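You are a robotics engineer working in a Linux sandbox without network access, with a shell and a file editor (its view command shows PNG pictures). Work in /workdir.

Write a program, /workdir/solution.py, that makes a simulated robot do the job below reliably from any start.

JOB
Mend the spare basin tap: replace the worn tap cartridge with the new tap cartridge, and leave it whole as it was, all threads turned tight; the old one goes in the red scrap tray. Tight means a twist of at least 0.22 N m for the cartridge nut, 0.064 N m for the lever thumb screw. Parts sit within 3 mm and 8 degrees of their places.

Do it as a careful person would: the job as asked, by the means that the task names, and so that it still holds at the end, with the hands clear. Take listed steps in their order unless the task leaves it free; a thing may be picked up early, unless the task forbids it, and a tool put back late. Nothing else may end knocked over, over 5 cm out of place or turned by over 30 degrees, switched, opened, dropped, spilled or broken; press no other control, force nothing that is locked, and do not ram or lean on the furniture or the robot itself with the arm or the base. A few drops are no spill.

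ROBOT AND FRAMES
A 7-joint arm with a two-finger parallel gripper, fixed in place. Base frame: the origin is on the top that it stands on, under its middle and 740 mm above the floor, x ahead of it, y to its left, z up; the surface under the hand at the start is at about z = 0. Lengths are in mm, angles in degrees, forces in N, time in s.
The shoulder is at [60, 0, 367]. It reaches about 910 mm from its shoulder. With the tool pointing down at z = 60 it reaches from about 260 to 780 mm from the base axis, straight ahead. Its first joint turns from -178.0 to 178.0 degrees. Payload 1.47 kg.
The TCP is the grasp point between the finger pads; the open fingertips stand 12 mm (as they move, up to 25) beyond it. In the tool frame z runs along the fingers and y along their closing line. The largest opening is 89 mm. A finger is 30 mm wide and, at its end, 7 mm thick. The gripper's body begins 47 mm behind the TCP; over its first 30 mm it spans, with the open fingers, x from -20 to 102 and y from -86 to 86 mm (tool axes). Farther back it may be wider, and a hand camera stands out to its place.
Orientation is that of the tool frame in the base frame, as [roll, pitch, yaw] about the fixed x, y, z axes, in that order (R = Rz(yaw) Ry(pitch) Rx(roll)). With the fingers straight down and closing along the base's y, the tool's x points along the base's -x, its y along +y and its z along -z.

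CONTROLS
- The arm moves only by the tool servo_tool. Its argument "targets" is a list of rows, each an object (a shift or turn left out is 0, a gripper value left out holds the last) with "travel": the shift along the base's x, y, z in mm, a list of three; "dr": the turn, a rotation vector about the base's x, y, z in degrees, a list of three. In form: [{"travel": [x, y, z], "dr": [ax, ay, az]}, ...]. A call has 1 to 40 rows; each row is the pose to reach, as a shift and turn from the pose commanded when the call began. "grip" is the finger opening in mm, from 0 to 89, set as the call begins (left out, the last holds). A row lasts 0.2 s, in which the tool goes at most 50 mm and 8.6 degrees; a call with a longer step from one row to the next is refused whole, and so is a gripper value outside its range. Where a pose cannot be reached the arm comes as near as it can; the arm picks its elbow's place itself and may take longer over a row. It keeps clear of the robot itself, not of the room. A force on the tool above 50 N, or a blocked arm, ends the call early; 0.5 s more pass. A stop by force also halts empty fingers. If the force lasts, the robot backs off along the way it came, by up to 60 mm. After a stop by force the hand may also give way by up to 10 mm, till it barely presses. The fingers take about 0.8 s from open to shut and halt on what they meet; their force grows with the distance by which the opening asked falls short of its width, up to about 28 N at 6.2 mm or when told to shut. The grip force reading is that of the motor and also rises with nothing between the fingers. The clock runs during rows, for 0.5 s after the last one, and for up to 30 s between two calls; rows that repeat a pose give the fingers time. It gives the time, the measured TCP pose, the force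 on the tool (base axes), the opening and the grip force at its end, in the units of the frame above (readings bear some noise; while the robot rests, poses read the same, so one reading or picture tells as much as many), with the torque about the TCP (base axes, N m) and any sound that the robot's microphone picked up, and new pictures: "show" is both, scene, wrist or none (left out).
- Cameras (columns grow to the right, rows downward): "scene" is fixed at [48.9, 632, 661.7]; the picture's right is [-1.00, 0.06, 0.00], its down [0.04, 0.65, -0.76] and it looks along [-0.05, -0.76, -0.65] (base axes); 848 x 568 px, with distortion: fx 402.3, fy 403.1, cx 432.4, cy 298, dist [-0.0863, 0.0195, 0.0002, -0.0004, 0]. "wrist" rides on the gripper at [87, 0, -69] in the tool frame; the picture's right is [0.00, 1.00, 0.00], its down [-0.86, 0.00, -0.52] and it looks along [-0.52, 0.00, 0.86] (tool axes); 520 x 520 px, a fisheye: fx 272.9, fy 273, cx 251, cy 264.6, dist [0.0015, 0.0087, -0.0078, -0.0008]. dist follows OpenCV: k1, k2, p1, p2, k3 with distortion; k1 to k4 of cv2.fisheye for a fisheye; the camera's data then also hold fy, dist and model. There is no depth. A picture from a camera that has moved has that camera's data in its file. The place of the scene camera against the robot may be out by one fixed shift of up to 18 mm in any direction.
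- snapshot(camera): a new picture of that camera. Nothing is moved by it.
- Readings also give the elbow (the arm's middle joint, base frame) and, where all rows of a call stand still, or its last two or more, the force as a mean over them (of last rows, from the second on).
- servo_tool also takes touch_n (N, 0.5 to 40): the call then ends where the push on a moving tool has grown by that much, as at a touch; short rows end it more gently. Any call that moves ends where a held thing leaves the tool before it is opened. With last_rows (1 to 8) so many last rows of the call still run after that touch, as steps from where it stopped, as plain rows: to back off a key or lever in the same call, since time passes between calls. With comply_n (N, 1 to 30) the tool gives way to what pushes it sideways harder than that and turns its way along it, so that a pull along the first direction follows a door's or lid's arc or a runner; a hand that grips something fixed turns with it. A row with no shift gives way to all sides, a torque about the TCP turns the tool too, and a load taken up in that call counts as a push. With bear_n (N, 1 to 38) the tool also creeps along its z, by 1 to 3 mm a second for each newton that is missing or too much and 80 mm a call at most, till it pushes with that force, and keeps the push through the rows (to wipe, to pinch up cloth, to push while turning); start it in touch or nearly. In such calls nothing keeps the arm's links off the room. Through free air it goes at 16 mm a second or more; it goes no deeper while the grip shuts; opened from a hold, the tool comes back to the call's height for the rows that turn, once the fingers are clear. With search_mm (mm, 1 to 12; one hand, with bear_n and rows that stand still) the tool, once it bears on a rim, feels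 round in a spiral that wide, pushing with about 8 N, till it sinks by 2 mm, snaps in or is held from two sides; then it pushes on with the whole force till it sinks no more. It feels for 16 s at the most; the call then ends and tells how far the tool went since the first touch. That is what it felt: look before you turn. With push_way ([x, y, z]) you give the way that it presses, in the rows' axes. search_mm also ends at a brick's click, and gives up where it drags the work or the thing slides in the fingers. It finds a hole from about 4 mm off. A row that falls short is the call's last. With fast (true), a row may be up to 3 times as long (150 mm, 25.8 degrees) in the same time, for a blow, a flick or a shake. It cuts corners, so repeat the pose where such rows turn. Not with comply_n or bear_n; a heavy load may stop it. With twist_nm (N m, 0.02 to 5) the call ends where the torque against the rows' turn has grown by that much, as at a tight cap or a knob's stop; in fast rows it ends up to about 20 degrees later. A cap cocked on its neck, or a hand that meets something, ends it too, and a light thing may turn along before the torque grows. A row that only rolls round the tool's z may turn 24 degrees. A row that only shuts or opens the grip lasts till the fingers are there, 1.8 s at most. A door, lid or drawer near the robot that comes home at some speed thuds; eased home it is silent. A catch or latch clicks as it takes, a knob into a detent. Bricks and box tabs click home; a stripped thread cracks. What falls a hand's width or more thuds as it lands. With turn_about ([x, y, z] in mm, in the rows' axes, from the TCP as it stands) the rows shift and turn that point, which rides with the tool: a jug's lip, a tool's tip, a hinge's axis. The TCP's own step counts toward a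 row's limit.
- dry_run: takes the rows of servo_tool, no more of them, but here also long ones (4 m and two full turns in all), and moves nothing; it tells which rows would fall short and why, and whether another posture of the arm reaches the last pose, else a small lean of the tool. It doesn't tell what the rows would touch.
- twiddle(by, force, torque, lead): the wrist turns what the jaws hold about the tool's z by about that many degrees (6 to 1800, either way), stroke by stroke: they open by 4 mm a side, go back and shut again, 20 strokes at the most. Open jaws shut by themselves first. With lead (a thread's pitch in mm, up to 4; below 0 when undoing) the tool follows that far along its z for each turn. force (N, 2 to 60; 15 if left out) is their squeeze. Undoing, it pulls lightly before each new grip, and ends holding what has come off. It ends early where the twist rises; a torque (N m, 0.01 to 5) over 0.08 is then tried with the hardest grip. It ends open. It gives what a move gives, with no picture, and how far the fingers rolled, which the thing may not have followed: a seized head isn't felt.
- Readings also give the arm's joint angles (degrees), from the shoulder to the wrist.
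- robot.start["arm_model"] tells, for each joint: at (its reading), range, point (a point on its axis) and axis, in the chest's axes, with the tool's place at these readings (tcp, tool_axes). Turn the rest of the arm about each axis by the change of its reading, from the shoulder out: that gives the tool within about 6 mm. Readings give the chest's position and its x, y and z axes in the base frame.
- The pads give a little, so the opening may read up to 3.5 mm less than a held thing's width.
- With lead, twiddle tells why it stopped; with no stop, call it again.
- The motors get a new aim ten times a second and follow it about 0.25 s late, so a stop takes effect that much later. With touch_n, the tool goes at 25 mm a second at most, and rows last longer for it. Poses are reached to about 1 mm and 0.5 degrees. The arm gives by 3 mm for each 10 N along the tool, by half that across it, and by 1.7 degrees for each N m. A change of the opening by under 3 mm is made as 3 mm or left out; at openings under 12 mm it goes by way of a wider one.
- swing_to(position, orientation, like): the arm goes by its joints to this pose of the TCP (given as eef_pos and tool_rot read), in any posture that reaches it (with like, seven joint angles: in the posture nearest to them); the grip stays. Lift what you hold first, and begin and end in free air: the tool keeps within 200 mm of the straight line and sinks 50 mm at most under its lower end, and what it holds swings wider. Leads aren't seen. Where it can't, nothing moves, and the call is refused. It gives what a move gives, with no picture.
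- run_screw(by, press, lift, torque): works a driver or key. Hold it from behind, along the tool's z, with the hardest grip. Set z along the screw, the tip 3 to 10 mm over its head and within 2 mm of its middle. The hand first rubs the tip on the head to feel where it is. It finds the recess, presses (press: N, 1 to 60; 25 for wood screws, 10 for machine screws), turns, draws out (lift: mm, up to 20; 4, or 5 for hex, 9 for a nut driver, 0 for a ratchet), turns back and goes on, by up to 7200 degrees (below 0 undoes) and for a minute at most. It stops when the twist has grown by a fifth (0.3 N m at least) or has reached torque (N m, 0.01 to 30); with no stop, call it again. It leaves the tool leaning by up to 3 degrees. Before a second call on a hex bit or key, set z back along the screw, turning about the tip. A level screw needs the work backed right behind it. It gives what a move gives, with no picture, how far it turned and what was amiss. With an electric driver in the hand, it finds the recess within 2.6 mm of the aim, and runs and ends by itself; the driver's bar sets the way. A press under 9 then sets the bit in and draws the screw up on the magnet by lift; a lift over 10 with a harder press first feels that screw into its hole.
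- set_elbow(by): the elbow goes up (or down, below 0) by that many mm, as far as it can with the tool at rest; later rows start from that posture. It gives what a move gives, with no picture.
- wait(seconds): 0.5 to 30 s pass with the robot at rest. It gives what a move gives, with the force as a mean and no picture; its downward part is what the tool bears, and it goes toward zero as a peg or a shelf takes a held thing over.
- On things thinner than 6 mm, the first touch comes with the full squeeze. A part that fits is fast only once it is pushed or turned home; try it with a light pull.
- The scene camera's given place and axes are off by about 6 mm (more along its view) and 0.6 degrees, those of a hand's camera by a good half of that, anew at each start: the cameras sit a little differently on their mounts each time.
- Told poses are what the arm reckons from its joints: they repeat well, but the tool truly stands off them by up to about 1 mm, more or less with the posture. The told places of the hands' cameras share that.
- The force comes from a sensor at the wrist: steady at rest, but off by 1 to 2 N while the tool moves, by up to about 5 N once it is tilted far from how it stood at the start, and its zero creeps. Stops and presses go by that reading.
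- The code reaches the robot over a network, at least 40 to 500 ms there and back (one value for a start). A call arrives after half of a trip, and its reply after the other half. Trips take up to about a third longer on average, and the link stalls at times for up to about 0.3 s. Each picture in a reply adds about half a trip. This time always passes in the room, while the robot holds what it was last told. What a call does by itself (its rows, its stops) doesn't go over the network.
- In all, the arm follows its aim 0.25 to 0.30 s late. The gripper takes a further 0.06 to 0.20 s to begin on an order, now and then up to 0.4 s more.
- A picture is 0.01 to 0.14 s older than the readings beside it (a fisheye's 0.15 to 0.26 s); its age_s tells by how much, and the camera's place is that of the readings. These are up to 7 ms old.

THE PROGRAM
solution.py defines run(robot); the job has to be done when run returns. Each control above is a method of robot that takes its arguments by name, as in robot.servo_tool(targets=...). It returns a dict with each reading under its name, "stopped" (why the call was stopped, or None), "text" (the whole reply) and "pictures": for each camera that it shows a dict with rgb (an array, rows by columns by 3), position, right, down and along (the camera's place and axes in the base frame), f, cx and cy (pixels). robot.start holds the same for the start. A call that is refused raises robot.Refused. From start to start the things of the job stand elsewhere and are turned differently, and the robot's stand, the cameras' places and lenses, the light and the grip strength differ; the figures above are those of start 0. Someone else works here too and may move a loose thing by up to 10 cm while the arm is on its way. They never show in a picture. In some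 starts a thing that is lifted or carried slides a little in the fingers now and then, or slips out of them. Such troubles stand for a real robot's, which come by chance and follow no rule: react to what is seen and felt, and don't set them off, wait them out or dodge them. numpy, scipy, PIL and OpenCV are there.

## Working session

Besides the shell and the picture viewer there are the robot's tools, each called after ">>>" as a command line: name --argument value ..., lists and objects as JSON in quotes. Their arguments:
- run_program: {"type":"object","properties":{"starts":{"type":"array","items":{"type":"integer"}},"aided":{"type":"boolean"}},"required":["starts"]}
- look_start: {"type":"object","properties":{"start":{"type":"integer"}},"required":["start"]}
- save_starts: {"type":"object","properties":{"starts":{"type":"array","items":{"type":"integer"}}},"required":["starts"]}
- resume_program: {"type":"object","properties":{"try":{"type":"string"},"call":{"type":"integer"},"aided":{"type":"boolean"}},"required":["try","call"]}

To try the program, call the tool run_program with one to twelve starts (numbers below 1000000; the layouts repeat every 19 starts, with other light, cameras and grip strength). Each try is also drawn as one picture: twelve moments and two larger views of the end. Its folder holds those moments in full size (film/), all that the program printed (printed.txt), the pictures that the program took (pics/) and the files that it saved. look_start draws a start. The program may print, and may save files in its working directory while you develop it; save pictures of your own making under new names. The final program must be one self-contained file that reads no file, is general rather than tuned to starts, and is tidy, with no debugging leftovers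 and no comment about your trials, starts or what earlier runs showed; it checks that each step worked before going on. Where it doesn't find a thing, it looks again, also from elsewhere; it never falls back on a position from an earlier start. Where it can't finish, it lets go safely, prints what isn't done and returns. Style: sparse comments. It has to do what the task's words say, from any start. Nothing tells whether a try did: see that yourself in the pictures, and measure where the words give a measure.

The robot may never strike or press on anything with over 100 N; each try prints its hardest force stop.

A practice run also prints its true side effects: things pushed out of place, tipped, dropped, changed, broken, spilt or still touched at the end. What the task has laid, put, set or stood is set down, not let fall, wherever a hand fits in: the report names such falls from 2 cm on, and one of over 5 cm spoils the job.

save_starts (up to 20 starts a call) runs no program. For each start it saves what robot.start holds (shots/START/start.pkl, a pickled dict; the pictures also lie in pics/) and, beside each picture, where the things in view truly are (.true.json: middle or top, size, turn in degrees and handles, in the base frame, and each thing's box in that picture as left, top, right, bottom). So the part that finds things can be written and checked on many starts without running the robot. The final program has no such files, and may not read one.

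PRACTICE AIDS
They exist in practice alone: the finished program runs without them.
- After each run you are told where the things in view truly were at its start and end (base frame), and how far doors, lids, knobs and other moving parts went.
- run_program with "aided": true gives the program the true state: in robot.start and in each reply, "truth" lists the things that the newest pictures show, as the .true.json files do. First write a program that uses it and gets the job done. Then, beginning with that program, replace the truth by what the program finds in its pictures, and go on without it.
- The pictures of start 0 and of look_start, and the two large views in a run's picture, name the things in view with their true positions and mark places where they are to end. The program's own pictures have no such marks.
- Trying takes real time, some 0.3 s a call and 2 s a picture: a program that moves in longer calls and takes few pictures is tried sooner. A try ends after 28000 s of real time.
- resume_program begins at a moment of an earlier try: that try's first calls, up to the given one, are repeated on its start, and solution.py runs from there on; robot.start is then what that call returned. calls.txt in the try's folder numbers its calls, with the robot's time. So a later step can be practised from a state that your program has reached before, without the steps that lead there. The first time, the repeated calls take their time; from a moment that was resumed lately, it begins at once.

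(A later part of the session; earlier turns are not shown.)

```bash
cd /workdir; cat dev/motion.py dev/parts.py dev/bench.py
```

```text
"""Replaces the cartridge of the spare basin tap. Lengths are in mm, angles in degrees."""
from collections import namedtuple
from contextlib import suppress
from dataclasses import dataclass
from itertools import product

import cv2
import numpy as np
from scipy.ndimage import gaussian_filter1d
from scipy.optimize import least_squares, minimize
from scipy.spatial.transform import Rotation as Rot

UP = np.array([0., 0., 1.])
DOWN = Rot.from_euler('xyz', [180, 0, 180], degrees=True)
SPARE = 18.  # by which the fingers open wider than what they take


class Trouble(Exception):
    pass


def wrap(a, period=360.):
    return (a + period / 2) % period - period / 2


def way(deg):
    return np.array([np.cos(np.radians(deg)), np.sin(np.radians(deg)), 0.])


def bearing(v):
    return float(np.degrees(np.arctan2(v[1], v[0])))


def unit(v):
    return v / (np.linalg.norm(v, axis=-1, keepdims=True) + 1e-9)


def apart(a, b):
    return np.linalg.norm((a - b)[..., :2], axis=-1)


def at(p, z):
    return np.array([p[0], p[1], z], float)


def turn(deg):
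    return Rot.from_euler('z', deg, degrees=True)


def tilt(rot):
    return np.degrees(np.arccos(np.clip(rot.apply(UP)[2], -1, 1)))


def first(pair):
    return pair[0]


def attitude(yaw, lean):
    """Yaw is the way that the hand's camera looks; a lean about the closing line raises the camera."""
    return turn(yaw) * Rot.from_euler('y', lean, degrees=True) * DOWN


def heading(yaw, place):
    """The same yaw, unwrapped so that the last joint stays in its range at that place."""
    middle = bearing(place) - 180
    return middle + wrap(yaw - middle)


def strain(yaw, place):
    return max(abs(wrap(yaw + 180 - bearing(place))) - 140, 0)


def stretch(place, rot):
    """How far the wrist lies beyond the arm's reach with the TCP high over a place."""
    back = rot.apply(270 * UP)
    return np.maximum(np.hypot(apart(place, back) - 60, 107 + back[2]) - 720, 0)


def within_reach(place, z):
    radius = np.hypot(*place[:2])
    return at(place * np.clip(radius, 310, 745 - 0.4 * (z - 220)) / radius, z)


class Hand:
    """Moves the tool to absolute poses, keeping track of the pose last commanded."""

    def __init__(self, robot):
        self.robot, self.last = robot, robot.start
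        self.lean = self.rise = self.load = 0.
        self.sync()

    pos = property(lambda self: np.array(self.last['eef_pos'], float) - self.rise * UP)
    opening = property(lambda self: self.last['opening'])
    twist = property(lambda self: self.last['moment'][2])
    joints = property(lambda self: self.last['joint angles'])

    def sync(self):
        rot = Rot.from_euler('xyz', self.last['tool_rot'], degrees=True)
        q = (rot * DOWN.inv()).as_quat()
        guess = bearing(self.pos) - 180 - self.joints[6]
        self.p, self.yaw = self.pos, guess + wrap(2 * np.degrees(np.arctan2(q[2], q[3])) - guess)
        self.slant = turn(-self.yaw) * rot

    def do(self, name, goal=None, **args):
        """Makes a call and tells whether it ran to its end."""
        self.last = getattr(self.robot, name)(**args)
        self.sync()
        stopped = self.last['stopped'] or ''
        done = not stopped and 'out of reach' not in self.last['text']
        if done and goal:
            self.p, self.yaw, self.slant = goal
        if self.load and (self.opening < self.load - 4 or 'left the tool' in stopped):
            self.load = 0.
            raise Trouble('it slipped out of the fingers')
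        return done

    def path(self, p, yaw, lean, count):
        tip = (attitude(0, lean) * self.slant.inv()).as_rotvec()
        return [(self.p + f * (p - self.p), self.yaw + f * (yaw - self.yaw), Rot.from_rotvec(f * tip) * self.slant)
                for f in np.arange(1, count + 1) / count]

    def rows(self, poses):
        back = (turn(self.yaw) * self.slant).inv()
        return [{'travel': (p - self.p).tolist(), 'dr': (turn(yaw) * slant * back).as_rotvec(degrees=True).tolist()}
                for p, yaw, slant in poses]

    def move(self, p=None, yaw=None, lean=None, step=40., spin=8., hold=1, **args):
        p = self.p if p is None else p
        yaw = self.yaw if yaw is None else yaw
        self.lean = self.lean if lean is None else lean
        angle = abs(yaw - self.yaw) + np.degrees((attitude(0, self.lean) * self.slant.inv()).magnitude())
        count = int(np.ceil(max(np.linalg.norm(p - self.p) / step, angle / spin, 1)))
        poses, chunk = self.path(p, yaw, self.lean, count), min(40 - hold, int(160 * count / max(angle, 1)))
        while poses:
            now, poses = poses[:chunk], poses[chunk:]
            if not self.do('servo_tool', now[-1], targets=self.rows(now + now[-1:] * (0 if poses else hold)), **args):
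                return False
        return True

    def unfold(self):
        """Takes the posture with the elbow on top, as the forearm may otherwise meet what stands behind the board."""
        toward = bearing(self.p)
        if abs(wrap(self.joints[0] - toward)) > 35 or abs(self.joints[4]) > 80:
            self.move(at(self.p, max(self.p[2], 300)), hold=0)
            self.move(at(450 * way(toward), 430), lean=0., hold=0)
            with suppress(self.robot.Refused):
                self.do('swing_to', position=at(570 * way(toward), 430).tolist(), orientation=[180, 0, toward + 90],
                        like=[toward, 10, 0, 95, 0, 85, -90])

    def raise_elbow(self):
        for _ in range(3):
            if abs(self.joints[2]) > 35 and self.last['elbow'][2] < 600:
                self.do('set_elbow', by=200)

    def reaches(self, p, yaw, lean):
        poses = self.path(at(p, self.p[2]), heading(yaw, p), lean, 8)
        try:
            reply = self.robot.dry_run(targets=self.rows(poses + [(p, *poses[-1][1:])]))
        except self.robot.Refused:
            return False
        return 'every row is in reach' in reply['text']

    def touch(self, z, force=2.5, step=3.):
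        """Goes straight down toward z and tells whether it met something."""
        return not self.move(at(self.p, z), step=step, touch_n=force, hold=0)

    def grope(self, z):
        """Like touch, for a long way down through a space that is not known to be free."""
        for level in np.linspace(self.p[2], z, 4)[1:]:
            self.raise_elbow()
            if self.touch(level, 4, 5):
                return True
        return False

    def bear(self, force, turns=(0,) * 6):
        """Pushes along the fingers while giving way sideways."""
        self.do('servo_tool', targets=[{'dr': [0, 0, a]} for a in turns], bear_n=force, comply_n=1.5)

    def clasp(self, width):
        self.move(grip=0, hold=0)
        return abs(self.opening - width) < 4

    def release(self, width):
        self.load = 0.
        self.move(grip=width + SPARE, hold=0)


@dataclass(eq=False)
class Part:
    name: str
    shape: Shape
    lies: tuple  # roll and pitch of each way it may come to rest
    width: float  # between the pads
    seat: float  # height of its foot when fitted
    hold: float  # TCP over its foot
    top: float  # over its foot, where the fingertips press on it
    free: float  # over its seat: clear of the tap,
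    entered: float  # on its way in,
    rests: float  # and all the way in, but not yet fastened
    pitch: float = 0.
    tight: float = 0.  # N m


ROUND = ((0, 0), (0, 90), (0, 180))
CARTRIDGE = Shape([(0, 0), (12.5, 0), (12.5, 38), (5.8, 38), (5.8, 65), (0, 65)])
SCREW = Part('thumb screw', Shape([(0, 0), (1.8, 0), (1.8, 6), (10.8, 6), (10.8, 19.5), (0, 20)]), ROUND + ((0, 30),),
             width=22, seat=162, hold=33, top=20, free=10, entered=4, rests=4, pitch=1., tight=0.09)
LEVER = Part('lever', Shape([(8, 0), (21, 0), (21, 21), (3.5, 21)], hollow=13,
                            blade=[(22, 0, 16.5), (83, 0, 28)], dots=[(2.6, 21, 15), (2.6, 21, -15)]),
             ((0, 0), (180, -5), (90, 9), (-90, 9), (0, -90), (0, 88)),
             width=42, seat=147, hold=27, top=20.9, free=17, entered=8, rests=3)
DOME = Part('dome', Shape([(22.3, 0), (24, 0), (24, 34), (21, 39), (9, 39)], hollow=35), ROUND,
            width=48, seat=107, hold=33, top=39.3, free=34, entered=13, rests=3.5)
NUT = Part('cartridge nut', Shape([(17.7, 0), (20.5, 0), (20.5, 25), (9, 25)], hollow=23), ROUND,
           width=41, seat=112, hold=29, top=25, free=31, entered=12, rests=5.5, pitch=1.5, tight=0.27)
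WORN, NEW = (Part(age + ' cartridge', CARTRIDGE, ROUND[:2], width=10, seat=95, hold=69, top=38, free=28, entered=16,
                  rests=2) for age in ('worn', 'new'))


def attitudes(part, leaning):
    """The ways in which a part may lie on a level floor, or lean on something."""
    lies = part.lies
    if leaning and part is LEVER:
        lies = [(roll, pitch) for roll in range(0, 360, 30) for pitch in (-20, 0, 20)]
    elif leaning:
        lies = [(0, pitch) for pitch in range(20, 180, 25)]
    for roll, pitch in lies:
        plain = part is not LEVER and pitch % 180 == 0
        for yaw in range(0, 1 if plain else 360, 10 if part is LEVER else 15):
            yield Rot.from_euler('xyz', (roll, pitch, yaw), degrees=True)


def fit_pose(views, part, point, reach, edge=np.min, leaning=False):
    """Score and pose of a part within reach of a point that is level with its lowest (or highest) edge."""
    shifts = grid(reach, 2., (-1.,))
    found = sorted((slide(views, part.shape, part.shape.resting(rot, point, edge), shifts, 2.)
                    for rot in attitudes(part, leaning)), key=first)
    return max((refine(views, part.shape, pose) for _, pose in found[-5:]), key=first)


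def difference(old, new):
    """How much two pictures of one place differ, apart from light and small shifts."""
    old, new = (log - cv2.GaussianBlur(log, (0, 0), 18) for log in (old, new))
    near = np.ones((3, 3))
    return np.clip(np.maximum(new - cv2.dilate(old, near), cv2.erode(old, near) - new).max(-1) - 0.08, 0, 0.6)


def hidden(view, points, balls):
    """Which of the points lie in line with one of the balls (x, y, z, radius)."""
    rays, middles = unit(points - view.origin), balls[:, :3] - view.origin
    return ((middles ** 2).sum(1) - (rays @ middles.T) ** 2 < (balls[:, 3] + 4) ** 2).any(-1)


class Slab(namedtuple('Slab', 'middle yaw half')):
    """A level rectangle; yaw is its long way."""

    def holds(self, points, margin=0.):
        local = (points - self.middle) @ turn(self.yaw).as_matrix()
        return (np.abs(local[..., :2]) < np.subtract(self.half, margin)).all(-1)

    def rim(self, z, inset, radius=6):
        a, b = np.subtract(self.half, inset)
        local = [(x, y, 0) for x in np.linspace(-a, a, 12) for y in (-b, b)]
        local += [(x, y, 0) for x in (-a, a) for y in np.linspace(-b, b, 10)[1:-1]]
        return [(*p, radius) for p in at(self.middle, z - radius) + turn(self.yaw).apply(local)]


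Grip = namedtuple('Grip', 'place yaw lean lean_after width spare')


def hand_boxes(opening):
    """Fingertips, fingers, body, camera and wrist as boxes in the tool's axes."""
    w = opening / 2
    return np.array([[(-15, w, 0), (15, w + 8, FINGERTIP)], [(-15, -w - 8, 0), (15, -w, FINGERTIP)],
                     [(-15, w, -47), (15, w + 20, 0)], [(-15, -w - 20, -47), (15, -w, 0)],
                     [(-27, -w - 43, -85), (27, w + 43, -47)], [(20, -20, -130), (102, 20, -50)],
                     [(-58, -20, -130), (0, 20, -85)], [(-45, -55, -330), (45, 55, -85)]])


def corners(boxes):
    return np.vstack([box(*b.T) for b in boxes])


class Bench:
    """Where things are. A part in `loose` is off the tap; its pose is None while it is held or astray.

    `blocked` holds unseen obstacles, `cramped` the places a part had to be moved from, and `snags` the places and
    yaws at which the open fingers were stopped on their way down.
    """

    def __init__(self):
        self.board = self.plate = self.tray = self.axis = None
        self.loose, self.blocked, self.cramped, self.snags = {NEW: None}, [], [], []

    front = property(lambda self: self.plate.yaw + 90)
    facing = property(lambda self: self.plate.yaw + 270)

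    def floor(self, points):
        z = np.zeros(points.shape[:-1])
        for slab, level in ((self.board, BOARD_Z), (self.plate, PLATE_Z), (self.tray, TRAY_Z)):
            z = np.where(slab.holds(points), level, z) if slab else z
        return z

    def seated(self, part):
        return Pose(at(self.axis, part.seat), turn(self.front))

    def things(self, but=None):
        """The tap and the parts as balls (x, y, z, radius)."""
        balls = [(*at(self.axis, z), 27) for z in range(35, 100, 12)]
        balls += [(*at(self.axis + r * way(self.front), 74), 16) for r in range(30, 101, 10)]
        for part in (SCREW, LEVER, DOME, NUT, WORN, NEW):
            pose = self.loose.get(part, self.seated(part))
            if pose and part is not but:
                balls += [(*(pose.place + pose.rot.apply(p)), radius) for p, radius in part.shape.balls]
        return np.array(balls)

    def room(self, places, rot, boxes, but):
        """The least gap to other things, and to the leaflet behind the board, with the TCP at each of the places."""
        rims = self.plate.rim(PLATE_Z, 6) + (self.tray.rim(TRAY_RIM, 2) if self.tray else [])
        balls = np.vstack([self.things(but)] + rims + self.blocked)
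        local = (balls[:, :3] - places[:, None]) @ rot.as_matrix()
        gaps = [(np.linalg.norm(local - np.clip(local, *b), axis=-1) - balls[:, 3]).min(1) for b in boxes]
        ahead, ends = way(self.board.yaw + 90), rot.apply(corners(boxes))
        behind = np.maximum((places - self.board.middle) @ ahead + BOARD_HALF[1] + 20, 25) + 0.3 * places[:, 2]
        return np.min(gaps + [behind + (ends @ (ahead + 0.3 * UP)).min()], 0)

    def snagged(self, places, yaw):
        return sum((apart(places, place) < 12) * (abs(wrap(yaw - was, 180)) < 25) for place, was in self.snags)

    def comfort(self, part, place, yaw):
        """Above zero where the hand can take a standing part in the usual grip."""
        rot = attitude(yaw, 0)
        room = self.room(place + part.hold * UP[None], rot, hand_boxes(part.width + SPARE), part)[0]
        return min(room, 8) + 1 - 0.3 * strain(yaw, place) - stretch(place, rot) - 12 * self.snagged(place, yaw)

    def in_tray(self, part, pose):
        points = part.shape.points(pose)
        return self.tray.holds(points).all() and points[:, 2].min() < TRAY_Z + 8

    def free_places(self, part, grip, lean, opening):
        """Hand places and yaws that set a held part down on the board, the best first."""
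        spots = self.board.middle + turn(self.board.yaw).apply(box(range(-380, 381, 10), range(-70, 101, 10), [0]))
        spots = spots[(apart(spots, self.axis) > 135) & (np.abs(apart(spots, 0 * UP) - 540) < 200)]
        own = part.shape.points(grip)
        boxes = np.concatenate([hand_boxes(opening), [(own.min(0), own.max(0))]])
        options, cost = [], 0.3 * apart(spots, self.axis) + 0.6 * np.maximum(apart(spots, 0 * UP) - 660, 0)
        cost += sum(25 * (apart(spots, spot) < 50) for spot in self.cramped)
        for swing in range(-180, 180, 30):
            yaw, rot = self.facing + swing, attitude(self.facing + swing, lean)
            places = spots - rot.apply(part.shape.centre(grip))
            places[:, 2] = BOARD_Z - rot.apply(np.vstack([own, corners(boxes[:-1])]))[:, 2].min()
            room = self.room(places, rot, boxes, part)
            flat = (self.floor(places[:, None] + rot.apply(corners(boxes[-1:]))) == BOARD_Z).all(1)
            value = 8 * np.minimum(room, 15) + 2 * np.minimum(room, 25) - cost - 1e4 * ((room < 4) | ~flat)
            wrist = (places - rot.apply(270 * UP) - self.board.middle) @ way(self.board.yaw)
            value -= 5 * stretch(places, rot) + 0.5 * np.maximum(np.abs(wrist) - BOARD_HALF[0], 0)
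            best = value.argmax()
            nose, askew = bearing((rot * grip.rot).apply((1, 0, 0))), swing
            if part is LEVER:  # upside down, it is best turned over with its blade toward the robot
                askew = wrap(nose - (bearing(-spots[best]) if tilt(rot * grip.rot) > 120 else self.front))
            worth = value[best] - 4 * strain(yaw, places[best]) - abs(askew) * (0.1 if lean else 1)
            options.append((worth, places[best], yaw))
        return [(place, yaw) for value, place, yaw in sorted(options, key=first, reverse=True) if value > -5e3]

    def sides(self, part, pose):
        """Where the fingers can close on a part as it lies: yaw, width, points to cover, tilts to turn it to."""
        shape, axis = part.shape, pose.rot.apply(UP)
        radius, low, high = max(shape.walls)
        wall = pose.place + np.outer(np.arange(low + 0.5, high), axis)
        stages = () if part is WORN else (0, 90) if part is LEVER else [pitch for _, pitch in part.lies]
        if part is LEVER:
            yaws = bearing(pose.rot.apply((0, 1, 0))) + np.array([90, 270])
            blade = pose.place + pose.rot.apply(np.linspace(*shape.blade, 61)[18:25])
            return [(yaw, *side) for yaw in yaws for side in ((2 * radius, wall, stages), (18, blade, ()))]
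        if not 10 < tilt(pose.rot) < 170:
            return [(self.facing + a, 2 * radius, wall, stages) for a in range(0, 360, 30)]
        length, ends = np.ptp(shape.points(pose) @ way(bearing(axis))), shape.centre(pose) + box([0], [0], range(-4, 5))
        return ([(bearing(axis) + a, 2 * radius, wall, stages) for a in (0, 180)] +
                [(bearing(axis) + a, length, ends, ()) for a in (90, 270)])

    def holds(self, part, pose, wall, yaw, lean, opening):
        """Places of the TCP at which the pads cover the points of `wall`, and how good each is."""
        rot, boxes = attitude(yaw, lean), hand_boxes(opening)
        places = wall.mean(0) + turn(yaw).apply(box(range(-30, 31, 2), [0], range(-10, 60)))
        local = (wall - places[:, None]) @ rot.as_matrix()
        depth = np.minimum(15 - np.abs(local[..., 0]), FINGERTIP - 1 - local[..., 2])
        value = 4 * np.minimum(np.clip(depth / 5, 0, 1).sum(1), 12) - 0.3 * np.abs(local[..., 0].mean(1))
        ok = (value > 12) & (local[..., 2].min(1) > -5)
        ends = places[ok, None] + rot.apply(corners(boxes))
        ok[ok] = (ends[..., 2] - self.floor(ends)).min(1) > 1
        own = np.vstack([part.shape.points(pose)[::3] - above * UP for above in (0, 12, 24, 36)])
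        own = (own - places[ok, None]) @ rot.as_matrix()
        ok[ok] = ~np.any([((own > low) & (own < high)).all(-1).any(-1) for low, high in boxes[4:]], 0)
        places, value = places[ok], value[ok]
        room = self.room(places, rot, boxes, part)
        value += 6 * np.minimum(room, 5) - 1e4 * (room < -2) + 0.2 * (places - wall.mean(0))[:, 2] - 0.2 * abs(lean)
        value -= 3 * strain(yaw, wall[0]) + 5 * stretch(wall[0], rot) + 50 * self.snagged(places, yaw)
        return places, value

    def grips(self, part, pose):
        """Ways to take a part and turn it toward upright, the best first."""
        shape, axis, lying, options = part.shape, pose.rot.apply(UP), tilt(pose.rot), []
        points, nose = shape.points(pose), pose.rot.apply((1, 0, 0)) if part is LEVER else axis
        for (yaw, width, wall, stages), spare, lean in product(self.sides(part, pose), (SPARE, 10), range(-40, 66, 5)):
            places, value = self.holds(part, pose, wall, yaw, lean, width + spare)
            value += 2 * spare + 10 * (nose @ way(yaw) < 0) - 0.01 * abs(wrap(yaw - self.facing))
            rot, signed = attitude(yaw, lean), bearing((axis[2], axis @ way(yaw)))
            turns = {(round(wrap(s * end - signed)), end) for end in stages for s in (1, -1) if end < lying - 10}
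            for by, end in turns | {(0, lying)}:
                if not (len(places) and -52 <= lean + by <= 67):
                    continue
                up = (rot * attitude(yaw, lean + by).inv()).apply(UP)
                lowest, tips = (points @ up).min(), (rot.apply(corners(hand_boxes(width + spare))) @ up).min()
                fall = np.maximum(lowest + 1 - places @ up - tips, 0)
                sinks = shape.centre(pose) @ up - lowest - shape.middle[2]
                worth = value + (60 + 0.3 * (lying - end)) * (by != 0) - 0.2 * abs(lean + by) - 4 * fall
                worth -= 1e4 * ((fall > (15 if end else 2)) | (by != 0 and sinks > 20))
                options.append((worth.max(), Grip(places[worth.argmax()], yaw, lean, lean + by, width, spare)))
        return [grip for worth, grip in sorted(options, key=first, reverse=True) if worth > -5e3]
```

```bash
cd /workdir; grep -n "DROP\|TROUBLE" runs/027_start89/log.txt; awk '/^#1(6[5-9]|[7-9][0-9]) /,/^#240 /' runs/027_start89/log.txt | cut -c1-260 | head -150
```

```text
215:DROP worn cartridge call 172
218:TROUBLE remove ['worn cartridge', 0] it slipped out of the fingers call 174
#165 touch<lower_and_clasp<take_off {'touch_n': 4} t285.0 p[639.5, 45.0, 163.5] r[-180.0, 0.1, 45.1] F[-0.4, -0.3, -0.3] M[0.04, -0.07, 0.01] op28.5/0.1 j7 -34.7  
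#166 clasp<lower_and_clasp<take_off {'grip': 0} t286.4 p[639.7, 44.9, 163.8] r[-180.0, 0.1, 45.1] F[-0.3, -0.3, -0.3] M[0.05, -0.06, 0.01] op10.1/27.7 j7 -34.7  
#167 lift<take_off<remove {'touch_n': 14} t288.5 p[640.5, 44.5, 184.2] r[-180.0, 0.1, 45.1] F[-0.4, -0.3, -1.0] M[0.05, -0.06, 0.0] op10.1/27.6 j7 -35.1  
#168 lift<take_off<remove  t290.3 p[639.8, 44.8, 219.7] r[-180.0, 0.1, 45.1] F[-0.1, -0.6, -0.9] M[0.09, -0.02, 0.01] op10.1/28.4 j7 -35.7  
#169 look_from<over_tray<scrap  t292.8 p[393.9, 243.0, 219.9] r[-179.9, 0.1, 45.1] F[-0.2, -0.4, -0.9] M[0.05, -0.04, 0.0] op10.1/28.4 j7 -9.9  
#170 look look<look_from<over_tray new c [537,181,45] y180 t0; c nut [540,264,25] y75 t0; dome [506,117,32] y135 t0; lever [725,-76,27] y135 t0; screw [598,207,22] y74 t0; worn c [395,245,184] y135 t0; red scrap tray [389,247,23] y135 t0; spare basin tap [667,
#171 look_from<over_tray<scrap  t294.3 p[390.9, 248.4, 219.5] r[-179.9, 0.1, 45.1] F[-0.2, -0.3, -0.8] M[0.06, -0.03, 0.0] op10.1/27.9 j7 -9.0  
#172 look look<look_from<over_tray new c [537,181,45] y180 t0; c nut [540,264,25] y75 t0; dome [506,117,32] y135 t0; lever [725,-76,27] y135 t0; screw [598,207,22] y74 t0; worn c [392,250,183] y135 t0; red scrap tray [389,247,23] y135 t0; spare basin tap [667,
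   == over_tray [] Slab(middle=array([390.65, 247.86,   0.  ]), yaw=135.99998474121094, half=(55.0, 45.0)) cpu 0.1
DROP worn cartridge call 172
#173 _old_travel<scrap<remove {'grip': 17.1} t296.7 p[390.9, 248.2, 219.4] r[-179.9, 0.1, 45.1] F[-0.3, -0.4, -0.4] M[0.05, -0.05, 0.01] op16.8/0.1 j7 -9.0  ['heard: thud']
#174 _old_travel<scrap<remove {'grip': 0} t298.1 p[390.9, 248.2, 219.4] r[-179.9, 0.1, 45.1] F[-0.2, -0.4, -0.4] M[0.06, -0.04, 0.0] op0.0/22.7 j7 -9.0  
TROUBLE remove ['worn cartridge', 0] it slipped out of the fingers call 174
#175 withdraw  t304.1 p[390.5, 247.8, 250.0] r[-179.9, 0.1, 45.1] F[-0.4, -0.3, -0.6] M[0.06, -0.05, 0.01] op0.0/22.9 j7 -10.7  
#176 travel<_old_travel<over_tap  t306.4 p[639.9, 44.1, 219.8] r[-179.9, 0.1, 45.0] F[-0.2, -0.3, -0.5] M[0.04, -0.05, 0.01] op0.0/22.6 j7 -36.4  
#177 look look<over_tap<recover new c [537,181,45] y180 t0; c nut [540,264,25] y75 t0; dome [506,117,32] y135 t0; lever [725,-76,27] y135 t0; screw [598,207,22] y74 t0; worn c [392,250,49] y135 t0; spare basin tap [667,73,66] y135 t0; red scrap tray [389,247,2
   = fit_plate (array([657.39,  62.87,   0.  ]), np.float64(45.20559320186134), np.float64(0.7604166666666666))
   == over_tap [] (array([640.83,  45.09,   0.  ]), np.float64(45.20559320186134)) cpu 0.1
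#178 feel_top<recover<remove  t307.8 p[640.0, 44.9, 220.0] r[-180.0, 0.1, 45.1] F[-0.3, -0.3, -0.4] M[0.04, -0.04, 0.01] op0.0/22.7 j7 -36.3  
#179 feel_top<recover<remove {'grip': 15} t309.3 p[640.7, 45.0, 203.2] r[-180.0, 0.1, 45.1] F[-0.3, -0.4, -0.4] M[0.06, -0.05, 0.0] op14.8/0.0 j7 -36.0  
#180 touch<feel_top<recover {'touch_n': 2.5} t314.9 p[640.6, 44.9, 155.0] r[-180.0, 0.1, 45.1] F[-0.3, -0.2, -0.4] M[0.02, -0.04, 0.01] op14.8/0.0 j7 -34.4  
   == feel_top ['worn cartridge'] -inf cpu 0.0
#181 recover<remove  t315.8 p[641.0, 44.8, 164.8] r[-180.0, 0.1, 45.1] F[-0.3, -0.3, -0.5] M[0.05, -0.06, 0.0] op14.8/0.1 j7 -34.6  
#182 look_from<survey<search  t317.0 p[640.3, 45.5, 219.4] r[-179.9, 0.1, 45.1] F[-0.4, 0.2, -1.0] M[-0.03, -0.04, 0.0] op14.8/0.1 j7 -35.5  
#183 look_from<survey<search {'grip': 89} t321.7 p[635.8, 40.9, 237.9] r[-179.9, 0.1, -110.7] F[-0.1, -0.4, -0.3] M[0.05, -0.01, 0.0] op88.9/0.1 j7 110.5  
#184 look_from<survey<search {'grip': 89} t323.3 p[634.6, 39.6, 239.4] r[-179.9, 0.2, -134.2] F[-0.4, -0.2, -0.4] M[0.03, -0.06, 0.01] op88.9/0.0 j7 132.5  
#185 look look<look_from<survey new c [537,181,45] y180 t0; c nut [540,264,25] y75 t0; dome [506,117,32] y135 t0; lever [725,-76,27] y135 t0; screw [598,207,22] y74 t0; worn c [392,250,49] y135 t0; spare basin tap [667,73,66] y135 t0; red scrap tray [389,247,2
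#186 look_from<survey<search {'grip': 89} t328.6 p[634.7, 40.5, 239.7] r[180.0, 0.0, 24.8] F[0.1, -0.4, -0.3] M[0.05, 0.01, 0.01] op88.9/0.0 j7 -18.0  
#187 look_from<survey<search {'grip': 89} t332.3 p[634.3, 40.1, 239.8] r[-179.8, 0.0, 135.9] F[-0.4, -0.3, -0.3] M[0.03, -0.07, 0.0] op88.9/0.0 j7 -122.9  
#188 look look<look_from<survey new c [537,181,45] y180 t0; c nut [540,264,25] y75 t0; dome [506,117,32] y135 t0; lever [725,-76,27] y135 t0; screw [598,207,22] y74 t0; worn c [392,250,49] y135 t0; spare basin tap [667,73,66] y135 t0; red scrap tray [389,247,2
#189 look_from<survey<search {'grip': 89} t336.2 p[634.9, 39.8, 330.2] r[180.0, -0.2, 46.0] F[-0.4, -0.2, -0.4] M[0.02, -0.06, 0.01] op88.9/0.1 j7 -38.9  
#190 look look<look_from<survey new c [537,181,45] y180 t0; c nut [540,264,25] y75 t0; dome [506,117,32] y135 t0; lever [725,-76,27] y135 t0; screw [598,207,22] y74 t0; worn c [392,250,49] y135 t0; spare basin tap [667,73,66] y135 t0; red scrap tray [389,247,2
#191 look_from<survey<search {'grip': 89} t340.1 p[634.8, 40.3, 239.3] r[-179.9, 0.3, -43.9] F[-0.4, -0.3, -0.2] M[0.04, -0.06, 0.0] op88.9/0.2 j7 47.6  
#192 look look<look_from<survey new c [537,181,45] y180 t0; c nut [540,264,25] y75 t0; dome [506,117,32] y135 t0; lever [725,-76,27] y135 t0; screw [598,207,22] y74 t0; worn c [392,250,49] y135 t0; spare basin tap [667,73,66] y135 t0; red scrap tray [389,247,2
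   = fit_pose (np.float64(10.1), '[385.86 247.79  13.16] tilt 1 axis 118 x 1.1')
   = fit_pose (np.float64(5.8), '[447.94 239.03  29.3 ] tilt 98 axis -130 x 96.3')
   = fit_pose (np.float64(10.1), '[385.69 247.99  12.96] tilt 1 axis 122 x 1.2')
   = fit_pose (np.float64(5.5), '[745.72 -30.71  26.59] tilt 94 axis -129 x 96.6')
   = fit_pose (np.float64(5.7), '[743.44 -30.14  30.92] tilt 104 axis -125 x 84.9')
   = fit_pose (np.float64(-1.1), '[516.97  95.09  14.5 ] tilt 8 axis 130 x 1.2')
   = fit_pose (np.float64(5.1), '[399.92 187.17  19.54] tilt 72 axis 138 x 120.4')
   = fit_pose (np.float64(-0.0), '[605.84  37.42  16.42] tilt 86 axis 138 x 62.3')
#193 look_from<inspect<search  t357.1 p[384.6, 248.6, 219.8] r[-179.9, -0.1, -87.4] F[-0.3, -0.2, -0.4] M[0.03, -0.05, 0.0] op88.9/0.0 j7 124.5  
#194 look look<look_from<inspect new c [537,181,45] y180 t0; c nut [540,264,25] y75 t0; dome [506,117,32] y135 t0; lever [725,-76,27] y135 t0; screw [598,207,22] y74 t0; worn c [392,250,49] y135 t0; red scrap tray [389,247,23] y135 t0; spare basin tap [667,73,
#195 look_from<inspect<search  t361.4 p[385.5, 249.0, 220.0] r[180.0, -0.1, 32.8] F[-0.6, -0.2, -0.3] M[0.02, -0.08, 0.01] op88.9/0.2 j7 4.3  
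#196 look look<look_from<inspect new c [537,181,45] y180 t0; c nut [540,264,25] y75 t0; dome [506,117,32] y135 t0; lever [725,-76,27] y135 t0; screw [598,207,22] y74 t0; worn c [392,250,49] y135 t0; red scrap tray [389,247,23] y135 t0; spare basin tap [667,73,
#197 look_from<inspect<search  t365.7 p[385.4, 247.9, 219.4] r[179.9, -0.1, 152.5] F[-0.4, -0.1, -0.1] M[0.01, -0.05, 0.0] op88.9/0.0 j7 -115.7  
#198 look look<look_from<inspect new c [537,181,45] y180 t0; c nut [540,264,25] y75 t0; dome [506,117,32] y135 t0; lever [725,-76,27] y135 t0; screw [598,207,22] y74 t0; worn c [392,250,49] y135 t0; red scrap tray [389,247,23] y135 t0; spare basin tap [667,73,
   = fit_pose (np.float64(13.9), '[389.57 247.61  13.05] tilt 1 axis 126 x -5.5')
   = quality 0.1608501654646762
   = fit_pose (np.float64(3.9), '[384.25 252.43  77.41] tilt 169 axis -26 x 150.4')
   = quality 0.1608501654646762
   == inspect ['worn cartridge'] (np.float64(0.1608501654646762), '[389.28 248.01  16.  ] tilt 0 axis 0 x 125.9') cpu 6.3
#199 look_from<inspect<search  t377.0 p[385.5, 248.9, 219.7] r[179.9, -0.1, -2.3] F[-0.4, -0.1, -0.2] M[0.01, -0.05, 0.01] op88.9/0.1 j7 39.5  
#200 look_from<inspect<search  t380.2 p[385.4, 248.6, 219.5] r[-180.0, 0.0, -87.4] F[-0.3, -0.1, -0.2] M[0.01, -0.04, -0.01] op88.9/0.0 j7 124.3  
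#201 look look<look_from<inspect new c [537,181,45] y180 t0; c nut [540,264,25] y75 t0; dome [506,117,32] y135 t0; lever [725,-76,27] y135 t0; screw [598,207,22] y74 t0; worn c [392,250,49] y135 t0; red scrap tray [389,247,23] y135 t0; spare basin tap [667,73,
#202 look_from<inspect<search  t384.6 p[385.4, 248.7, 219.7] r[179.8, 0.0, 32.6] F[-0.4, -0.2, -0.4] M[0.03, -0.05, 0.0] op88.9/0.1 j7 4.5  
#203 look look<look_from<inspect new c [537,181,45] y180 t0; c nut [540,264,25] y75 t0; dome [506,117,32] y135 t0; lever [725,-76,27] y135 t0; screw [598,207,22] y74 t0; worn c [392,250,49] y135 t0; red scrap tray [389,247,23] y135 t0; spare basin tap [667,73,
#204 look_from<inspect<search  t388.9 p[385.1, 248.1, 220.2] r[180.0, 0.1, 152.8] F[-0.6, -0.2, -0.3] M[0.02, -0.07, 0.0] op88.9/0.0 j7 -115.8  
#205 look look<look_from<inspect new c [537,181,45] y180 t0; c nut [540,264,25] y75 t0; dome [506,117,32] y135 t0; lever [725,-76,27] y135 t0; screw [598,207,22] y74 t0; worn c [392,250,49] y135 t0; red scrap tray [389,247,23] y135 t0; spare basin tap [667,73,
   = fit_pose (np.float64(14.3), '[389.05 248.14  12.9 ] tilt 0 axis 0 x -2.5')
   = quality 0.1641557841993221
   = fit_pose (np.float64(3.8), '[394.47 244.35  78.39] tilt 167 axis 150 x -5.0')
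   = quality 0.1641557841993221
   == inspect ['worn cartridge'] (np.float64(0.1641557841993221), '[389.34 248.15  16.  ] tilt 0 axis 0 x 0.5') cpu 5.7
#206 look_from<inspect<search  t399.6 p[412.3, 226.2, 219.6] r[-179.7, 0.0, -6.4] F[-0.5, -0.1, -0.2] M[0.01, -0.08, 0.01] op88.9/0.2 j7 38.6  
#207 look_from<inspect<search  t402.8 p[426.9, 214.1, 219.7] r[-179.7, 0.1, -93.4] F[-0.6, -0.2, -0.3] M[0.02, -0.08, 0.01] op88.9/0.2 j7 123.9  
#208 look look<look_from<inspect new c [537,181,45] y180 t0; c nut [540,264,25] y75 t0; dome [506,117,32] y135 t0; lever [725,-76,27] y135 t0; screw [598,207,22] y74 t0; worn c [392,250,49] y135 t0; red scrap tray [389,247,23] y135 t0; spare basin tap [667,73,
#209 look_from<inspect<search  t407.2 p[426.9, 214.2, 219.3] r[-179.9, 0.0, 26.5] F[-0.6, 0.0, 0.0] M[0.0, -0.08, 0.0] op88.9/0.1 j7 3.7  
#210 look look<look_from<inspect new c [537,181,45] y180 t0; c nut [540,264,25] y75 t0; dome [506,117,32] y135 t0; lever [725,-76,27] y135 t0; screw [598,207,22] y74 t0; worn c [392,250,49] y135 t0; red scrap tray [389,247,23] y135 t0; spare basin tap [667,73,
#211 look_from<inspect<search  t411.5 p[426.6, 214.8, 219.9] r[-179.9, 0.0, 146.6] F[-0.5, 0.0, 0.0] M[-0.01, -0.08, 0.0] op88.9/0.0 j7 -116.0  
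#212 look look<look_from<inspect new c [537,181,45] y180 t0; c nut [540,264,25] y75 t0; dome [506,117,32] y135 t0; lever [725,-76,27] y135 t0; screw [598,207,22] y74 t0; worn c [392,250,49] y135 t0; red scrap tray [389,247,23] y135 t0; spare basin tap [667,73,
   = fit_pose (np.float64(4.0), '[384.69 189.77  28.04] tilt 98 axis 42 x -89.6')
   = quality 0.04784636945131137
   = fit_pose (np.float64(4.2), '[385.98 188.6   25.06] tilt 97 axis 43 x -120.2')
   = quality 0.05052408584828686
   == inspect ['worn cartridge'] (np.float64(0.05052408584828686), '[385.8  188.43  28.5 ] tilt 90 axis 43 x 45.0') cpu 6.1
#213 look_from<inspect<search  t422.6 p[602.7, 55.3, 220.0] r[-179.8, 0.1, -13.1] F[-0.9, 0.0, 0.0] M[0.0, -0.13, 0.01] op88.9/0.0 j7 14.4  
#214 look_from<inspect<search  t426.4 p[725.5, -55.9, 219.6] r[179.9, 0.0, -124.7] F[-0.8, 0.2, -0.1] M[-0.03, -0.12, 0.01] op88.9/0.1 j7 108.4  
#215 look look<look_from<inspect new c [537,181,45] y180 t0; c nut [540,264,25] y75 t0; dome [506,117,32] y135 t0; lever [725,-76,27] y135 t0; screw [598,207,22] y74 t0; worn c [392,250,49] y135 t0; spare basin tap [667,73,66] y135 t0
#216 look_from<inspect<search  t430.6 p[725.6, -55.6, 219.8] r[179.9, 0.1, -4.6] F[-0.5, -0.2, -0.3] M[0.03, -0.08, 0.0] op88.9/0.0 j7 -4.2  
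#217 look look<look_from<inspect new c [537,181,45] y180 t0; c nut [540,264,25] y75 t0; dome [506,117,32] y135 t0; lever [725,-76,27] y135 t0; screw [598,207,22] y74 t0; worn c [392,250,49] y135 t0; spare basin tap [667,73,66] y135 t0
#218 look_from<inspect<search  t434.9 p[725.2, -56.2, 219.4] r[180.0, 0.2, 115.5] F[-0.6, -0.1, -0.4] M[0.01, -0.08, 0.0] op88.9/0.0 j7 -115.7  
#219 look look<look_from<inspect new c [537,181,45] y180 t0; c nut [540,264,25] y75 t0; dome [506,117,32] y135 t0; lever [725,-76,27] y135 t0; screw [598,207,22] y74 t0; worn c [392,250,49] y135 t0; spare basin tap [667,73,66] y135 t0
   = fit_pose (np.float64(4.1), '[755.9  -36.51  31.77] tilt 91 axis -132 x 89.0')
   = quality 0.04962760159436783
   = fit_pose (np.float64(4.1), '[755.6  -36.53  31.68] tilt 91 axis -131 x 117.5')
   = quality 0.04962760159436783
   == inspect ['worn cartridge'] (np.float64(0.04962760159436783), '[755.91 -36.51  30.88] tilt 90 axis -132 x -69.4') cpu 5.9
#220 look_from<inspect<search  t445.8 p[694.3, 40.8, 220.0] r[-179.7, -0.2, -42.4] F[-0.9, 0.3, -0.2] M[-0.04, -0.13, 0.0] op88.9/0.1 j7 40.1  
#221 look_from<inspect<search  t448.5 p[679.4, 84.1, 219.3] r[180.0, 0.0, -113.0] F[-0.4, -0.3, -0.3] M[0.03, -0.06, 0.01] op88.9/0.1 j7 109.2  
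#222 look look<look_from<inspect new c [537,181,45] y180 t0; c nut [540,264,25] y75 t0; dome [506,117,32] y135 t0; lever [725,-76,27] y135 t0; screw [598,207,22] y74 t0; worn c [392,250,49] y135 t0; spare basin tap [667,73,66] y135 t0; red scrap tray [389,247,
#223 look_from<inspect<search  t452.8 p[679.2, 83.8, 219.4] r[179.8, -0.1, 6.8] F[-0.4, -0.2, -0.3] M[0.03, -0.07, 0.0] op88.9/0.1 j7 -1.4  
#224 look look<look_from<inspect new c [537,181,45] y180 t0; c nut [540,264,25] y75 t0; dome [506,117,32] y135 t0; lever [725,-76,27] y135 t0; screw [598,207,22] y74 t0; worn c [392,250,49] y135 t0; spare basin tap [667,73,66] y135 t0; red scrap tray [389,247,
#225 look_from<inspect<search  t457.2 p[679.4, 83.8, 220.0] r[-179.9, 0.1, 126.8] F[-0.6, -0.3, -0.3] M[0.03, -0.09, 0.0] op88.9/0.0 j7 -113.2  
#226 look look<look_from<inspect new c [537,181,45] y180 t0; c nut [540,264,25] y75 t0; dome [506,117,32] y135 t0; lever [725,-76,27] y135 t0; screw [598,207,22] y74 t0; worn c [392,250,49] y135 t0; spare basin tap [667,73,66] y135 t0; red scrap tray [389,247,
   = fit_pose (np.float64(3.4), '[630.07  33.06  90.03] tilt 88 axis 51 x -32.8')
   = quality 0.03978030827078239
   = fit_pose (np.float64(2.9), '[695.82 115.02  28.31] tilt 95 axis -135 x 45.0')
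   = quality 0.03978030827078239
   == inspect ['worn cartridge'] (np.float64(0.03978030827078239), '[630.06  33.04  90.05] tilt 90 axis 51 x 135.0') cpu 5.7
   == search ['worn cartridge'] [389.34 248.15  16.  ] tilt 0 axis 0 x 0.5 cpu 44.6
#227 pick<recover<remove  t464.8 p[679.4, 84.4, 258.7] r[-179.9, 0.1, 126.8] F[-0.6, -0.2, -0.2] M[0.03, -0.09, -0.01] op88.9/0.1 j7 -113.5  
   == grips ['worn cartridge'] [Grip(place=array([389.34, 248.15,  63.  ]), yaw=np.float64(225.20559320186135), lean=0, lean_after=0, width=25.0, spare=18.0), Grip(place=array([389.34, 248.15,  63.  ]), yaw=np.float64(255.20559320186135), lean=0, lean_after=0,
#228 dry_run reaches<pick<recover every row is in reach
#229 travel<_old_travel<pick {'grip': 43.0} t478.7 p[388.9, 248.0, 259.9] r[-179.8, 0.2, 45.1] F[-0.6, -0.3, -0.4] M[0.05, -0.08, 0.0] op42.9/0.1 j7 -10.6  
#230 touch<grope<pick {'touch_n': 4} t481.7 p[389.3, 248.1, 209.5] r[-179.8, 0.2, 45.1] F[-0.5, 0.0, -0.2] M[0.01, -0.08, 0.0] op42.9/0.0 j7 -8.5  
#231 touch<grope<pick {'touch_n': 4} t484.7 p[389.6, 248.6, 158.4] r[-179.8, 0.2, 45.1] F[-0.4, -0.3, -0.2] M[0.03, -0.07, 0.01] op42.9/0.1 j7 -4.8  
#232 touch<grope<pick {'touch_n': 4} t487.6 p[389.5, 248.0, 107.2] r[-179.8, 0.2, 45.1] F[-0.5, -0.3, -0.6] M[0.03, -0.07, 0.0] op42.9/0.2 j7 0.3  
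#233 lower_and_clasp<pick<recover  t488.6 p[389.7, 248.2, 107.5] r[-179.8, 0.2, 45.1] F[-0.5, -0.2, -0.2] M[0.02, -0.07, 0.0] op42.9/0.1 j7 0.2  
#234 touch<lower_and_clasp<pick {'touch_n': 4} t491.1 p[389.9, 248.2, 62.7] r[-179.8, 0.2, 45.1] F[-0.6, -0.2, -0.4] M[0.02, -0.09, 0.01] op42.9/0.0 j7 4.6  
#235 clasp<lower_and_clasp<pick {'grip': 0} t492.5 p[389.5, 248.2, 62.7] r[-179.8, 0.2, 45.2] F[-0.6, -0.1, -0.4] M[0.04, -0.07, 0.0] op25.0/27.5 j7 4.6  
#236 lift<pick<recover {'touch_n': 14} t494.7 p[389.2, 248.5, 82.3] r[-179.8, 0.2, 45.1] F[-0.6, -0.1, -0.8] M[0.01, -0.09, 0.0] op25.0/27.8 j7 2.8  
#237 lift<pick<recover  t496.6 p[388.9, 247.7, 220.2] r[-179.9, 0.0, 45.1] F[-0.3, -0.4, -0.6] M[0.06, -0.04, -0.01] op25.0/27.8 j7 -9.2  
   == recover ['worn cartridge'] None cpu 54.6
#238 look_from<over_tray<scrap  t498.0 p[393.8, 241.2, 280.5] r[-179.9, 0.0, 45.1] F[-0.5, 0.1, -0.7] M[-0.02, -0.07, 0.0] op25.0/27.8 j7 -12.3  
#239 look look<look_from<over_tray new c [537,181,45] y180 t0; c nut [540,264,25] y75 t0; dome [506,117,32] y135 t0; lever [725,-76,27] y135 t0; screw [598,207,22] y74 t0; worn c [395,244,266] y135 t0; red scrap tray [389,247,23] y135 t0; spare basin tap [667,
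#240 look_from<over_tray<scrap  t499.6 p[390.9, 247.7, 279.6] r[-179.9, 0.0, 45.1] F[-0.7, -0.1, -0.6] M[0.01, -0.1, -0.01] op25.0/28.2 j7 -11.3  
```

```bash
cd /workdir; awk '/^#240 /,/^#256 /' runs/027_start89/log.txt | cut -c1-330 | head -40; cat runs/027_start89/printed.txt; grep -l "DROP worn" runs/*/log.txt
```

```text
#240 look_from<over_tray<scrap  t499.6 p[390.9, 247.7, 279.6] r[-179.9, 0.0, 45.1] F[-0.7, -0.1, -0.6] M[0.01, -0.1, -0.01] op25.0/28.2 j7 -11.3  
#241 look look<look_from<over_tray new c [537,181,45] y180 t0; c nut [540,264,25] y75 t0; dome [506,117,32] y135 t0; lever [725,-76,27] y135 t0; screw [598,207,22] y74 t0; worn c [392,250,265] y135 t0; red scrap tray [389,247,23] y135 t0; spare basin tap [667,73,66] y135 t0
   == over_tray [] Slab(middle=array([391.35, 248.58,   0.  ]), yaw=136.0, half=(55.0, 45.0)) cpu 0.2
#242 travel<_old_travel<scrap  t501.1 p[391.3, 248.7, 279.5] r[-179.9, 0.0, 45.1] F[-0.5, -0.3, -0.8] M[0.03, -0.08, 0.0] op25.0/28.1 j7 -11.2  
#243 touch<grope<put_down {'touch_n': 4} t504.1 p[391.6, 248.6, 227.4] r[-179.9, 0.0, 45.1] F[-0.6, -0.2, -0.8] M[0.03, -0.08, 0.0] op25.0/27.7 j7 -9.4  
#244 touch<grope<put_down {'touch_n': 4} t507.1 p[391.4, 248.4, 175.0] r[-179.9, 0.0, 45.1] F[-0.6, -0.2, -0.8] M[0.02, -0.08, 0.0] op25.0/27.8 j7 -6.1  
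#245 touch<grope<put_down {'touch_n': 4} t510.0 p[391.3, 249.1, 123.1] r[-179.9, 0.0, 45.2] F[-0.5, -0.1, -0.8] M[0.01, -0.08, 0.0] op25.0/27.7 j7 -1.2  
#246 touch<put_down<scrap {'touch_n': 3} t512.6 p[391.3, 248.4, 78.8] r[-179.9, 0.0, 45.1] F[-0.6, -0.2, -0.6] M[0.02, -0.08, 0.0] op25.0/28.2 j7 3.3  
#247 touch<put_down<scrap {'touch_n': 2} t515.1 p[391.5, 248.7, 62.8] r[-179.9, 0.0, 45.1] F[-0.5, 0.0, 0.0] M[0.02, -0.1, 0.0] op25.0/28.5 j7 4.8 stopped in row 9: touch 
#248 release<put_down<scrap {'grip': 43.0} t516.6 p[391.5, 248.7, 62.8] r[-179.9, 0.0, 45.1] F[-0.6, -0.1, -0.3] M[0.01, -0.08, -0.01] op42.5/0.1 j7 4.8  
#249 put_down<scrap<remove  t518.1 p[391.0, 248.5, 117.3] r[-179.9, 0.0, 45.1] F[-0.4, -0.2, -0.5] M[0.02, -0.06, 0.0] op42.9/0.0 j7 -0.6  
   == put_down [] [391.5 248.7  16. ] tilt 0 axis 90 x 0.5 cpu 0.0
#250 look_from<over_tray<scrap  t519.5 p[391.0, 248.3, 219.4] r[-179.9, -0.1, 45.1] F[-0.6, 0.1, -0.3] M[-0.02, -0.09, 0.0] op42.5/0.2 j7 -9.0  
#251 look_from<over_tray<scrap  t520.9 p[391.3, 248.5, 219.5] r[-179.9, 0.0, 45.1] F[-0.4, -0.1, -0.6] M[0.01, -0.07, -0.01] op42.5/0.0 j7 -9.0  
#252 look look<look_from<over_tray new c [537,181,45] y180 t0; c nut [540,264,25] y75 t0; dome [506,117,32] y135 t0; lever [725,-76,27] y135 t0; screw [598,207,22] y74 t0; worn c [393,251,49] y135 t0; red scrap tray [389,247,23] y135 t0; spare basin tap [667,73,66] y135 t0
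   == over_tray [] Slab(middle=array([390.65, 247.86,   0.  ]), yaw=135.99998474121094, half=(55.0, 45.0)) cpu 0.1
   == remove ['worn cartridge'] None cpu 55.0
#253 look_from<take_cartridge<fit  t523.2 p[540.0, 178.7, 219.8] r[-179.9, 0.0, 45.1] F[-0.7, -0.1, -0.6] M[0.01, -0.1, 0.0] op42.5/0.0 j7 -21.0  
#254 look look<look_from<take_cartridge new c [537,181,45] y180 t0; c nut [540,264,25] y75 t0; dome [506,117,32] y135 t0; lever [725,-76,27] y135 t0; screw [598,207,22] y74 t0; worn c [393,251,49] y135 t0; spare basin tap [667,73,66] y135 t0; red scrap tray [389,247,23] y135 t0
#255 travel<_old_travel<take_cartridge {'grip': 28.0} t526.1 p[540.5, 178.7, 219.7] r[179.9, 0.1, -15.1] F[-0.4, -0.1, -0.3] M[0.01, -0.06, 0.0] op27.7/0.1 j7 37.3  
#256 view_from<take_cartridge<fit  t527.5 p[539.9, 179.0, 139.5] r[179.9, 0.2, -14.9] F[-0.3, -0.1, -0.4] M[0.01, -0.05, -0.01] op27.7/0.2 j7 38.4  
DROP worn cartridge call 172
TROUBLE remove ['worn cartridge', 0] it slipped out of the fingers call 174
The tap is mended.
runs/017_start51/log.txt
runs/017_start53/log.txt
runs/017_start57/log.txt
runs/021_start74/log.txt
runs/021_start75/log.txt
runs/021_start85/log.txt
runs/023_start86/log.txt
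runs/023_start89/log.txt
runs/023_start90/log.txt
runs/023_start91/log.txt
runs/023_start93/log.txt
runs/023_start94/log.txt
runs/027_start89/log.txt
```

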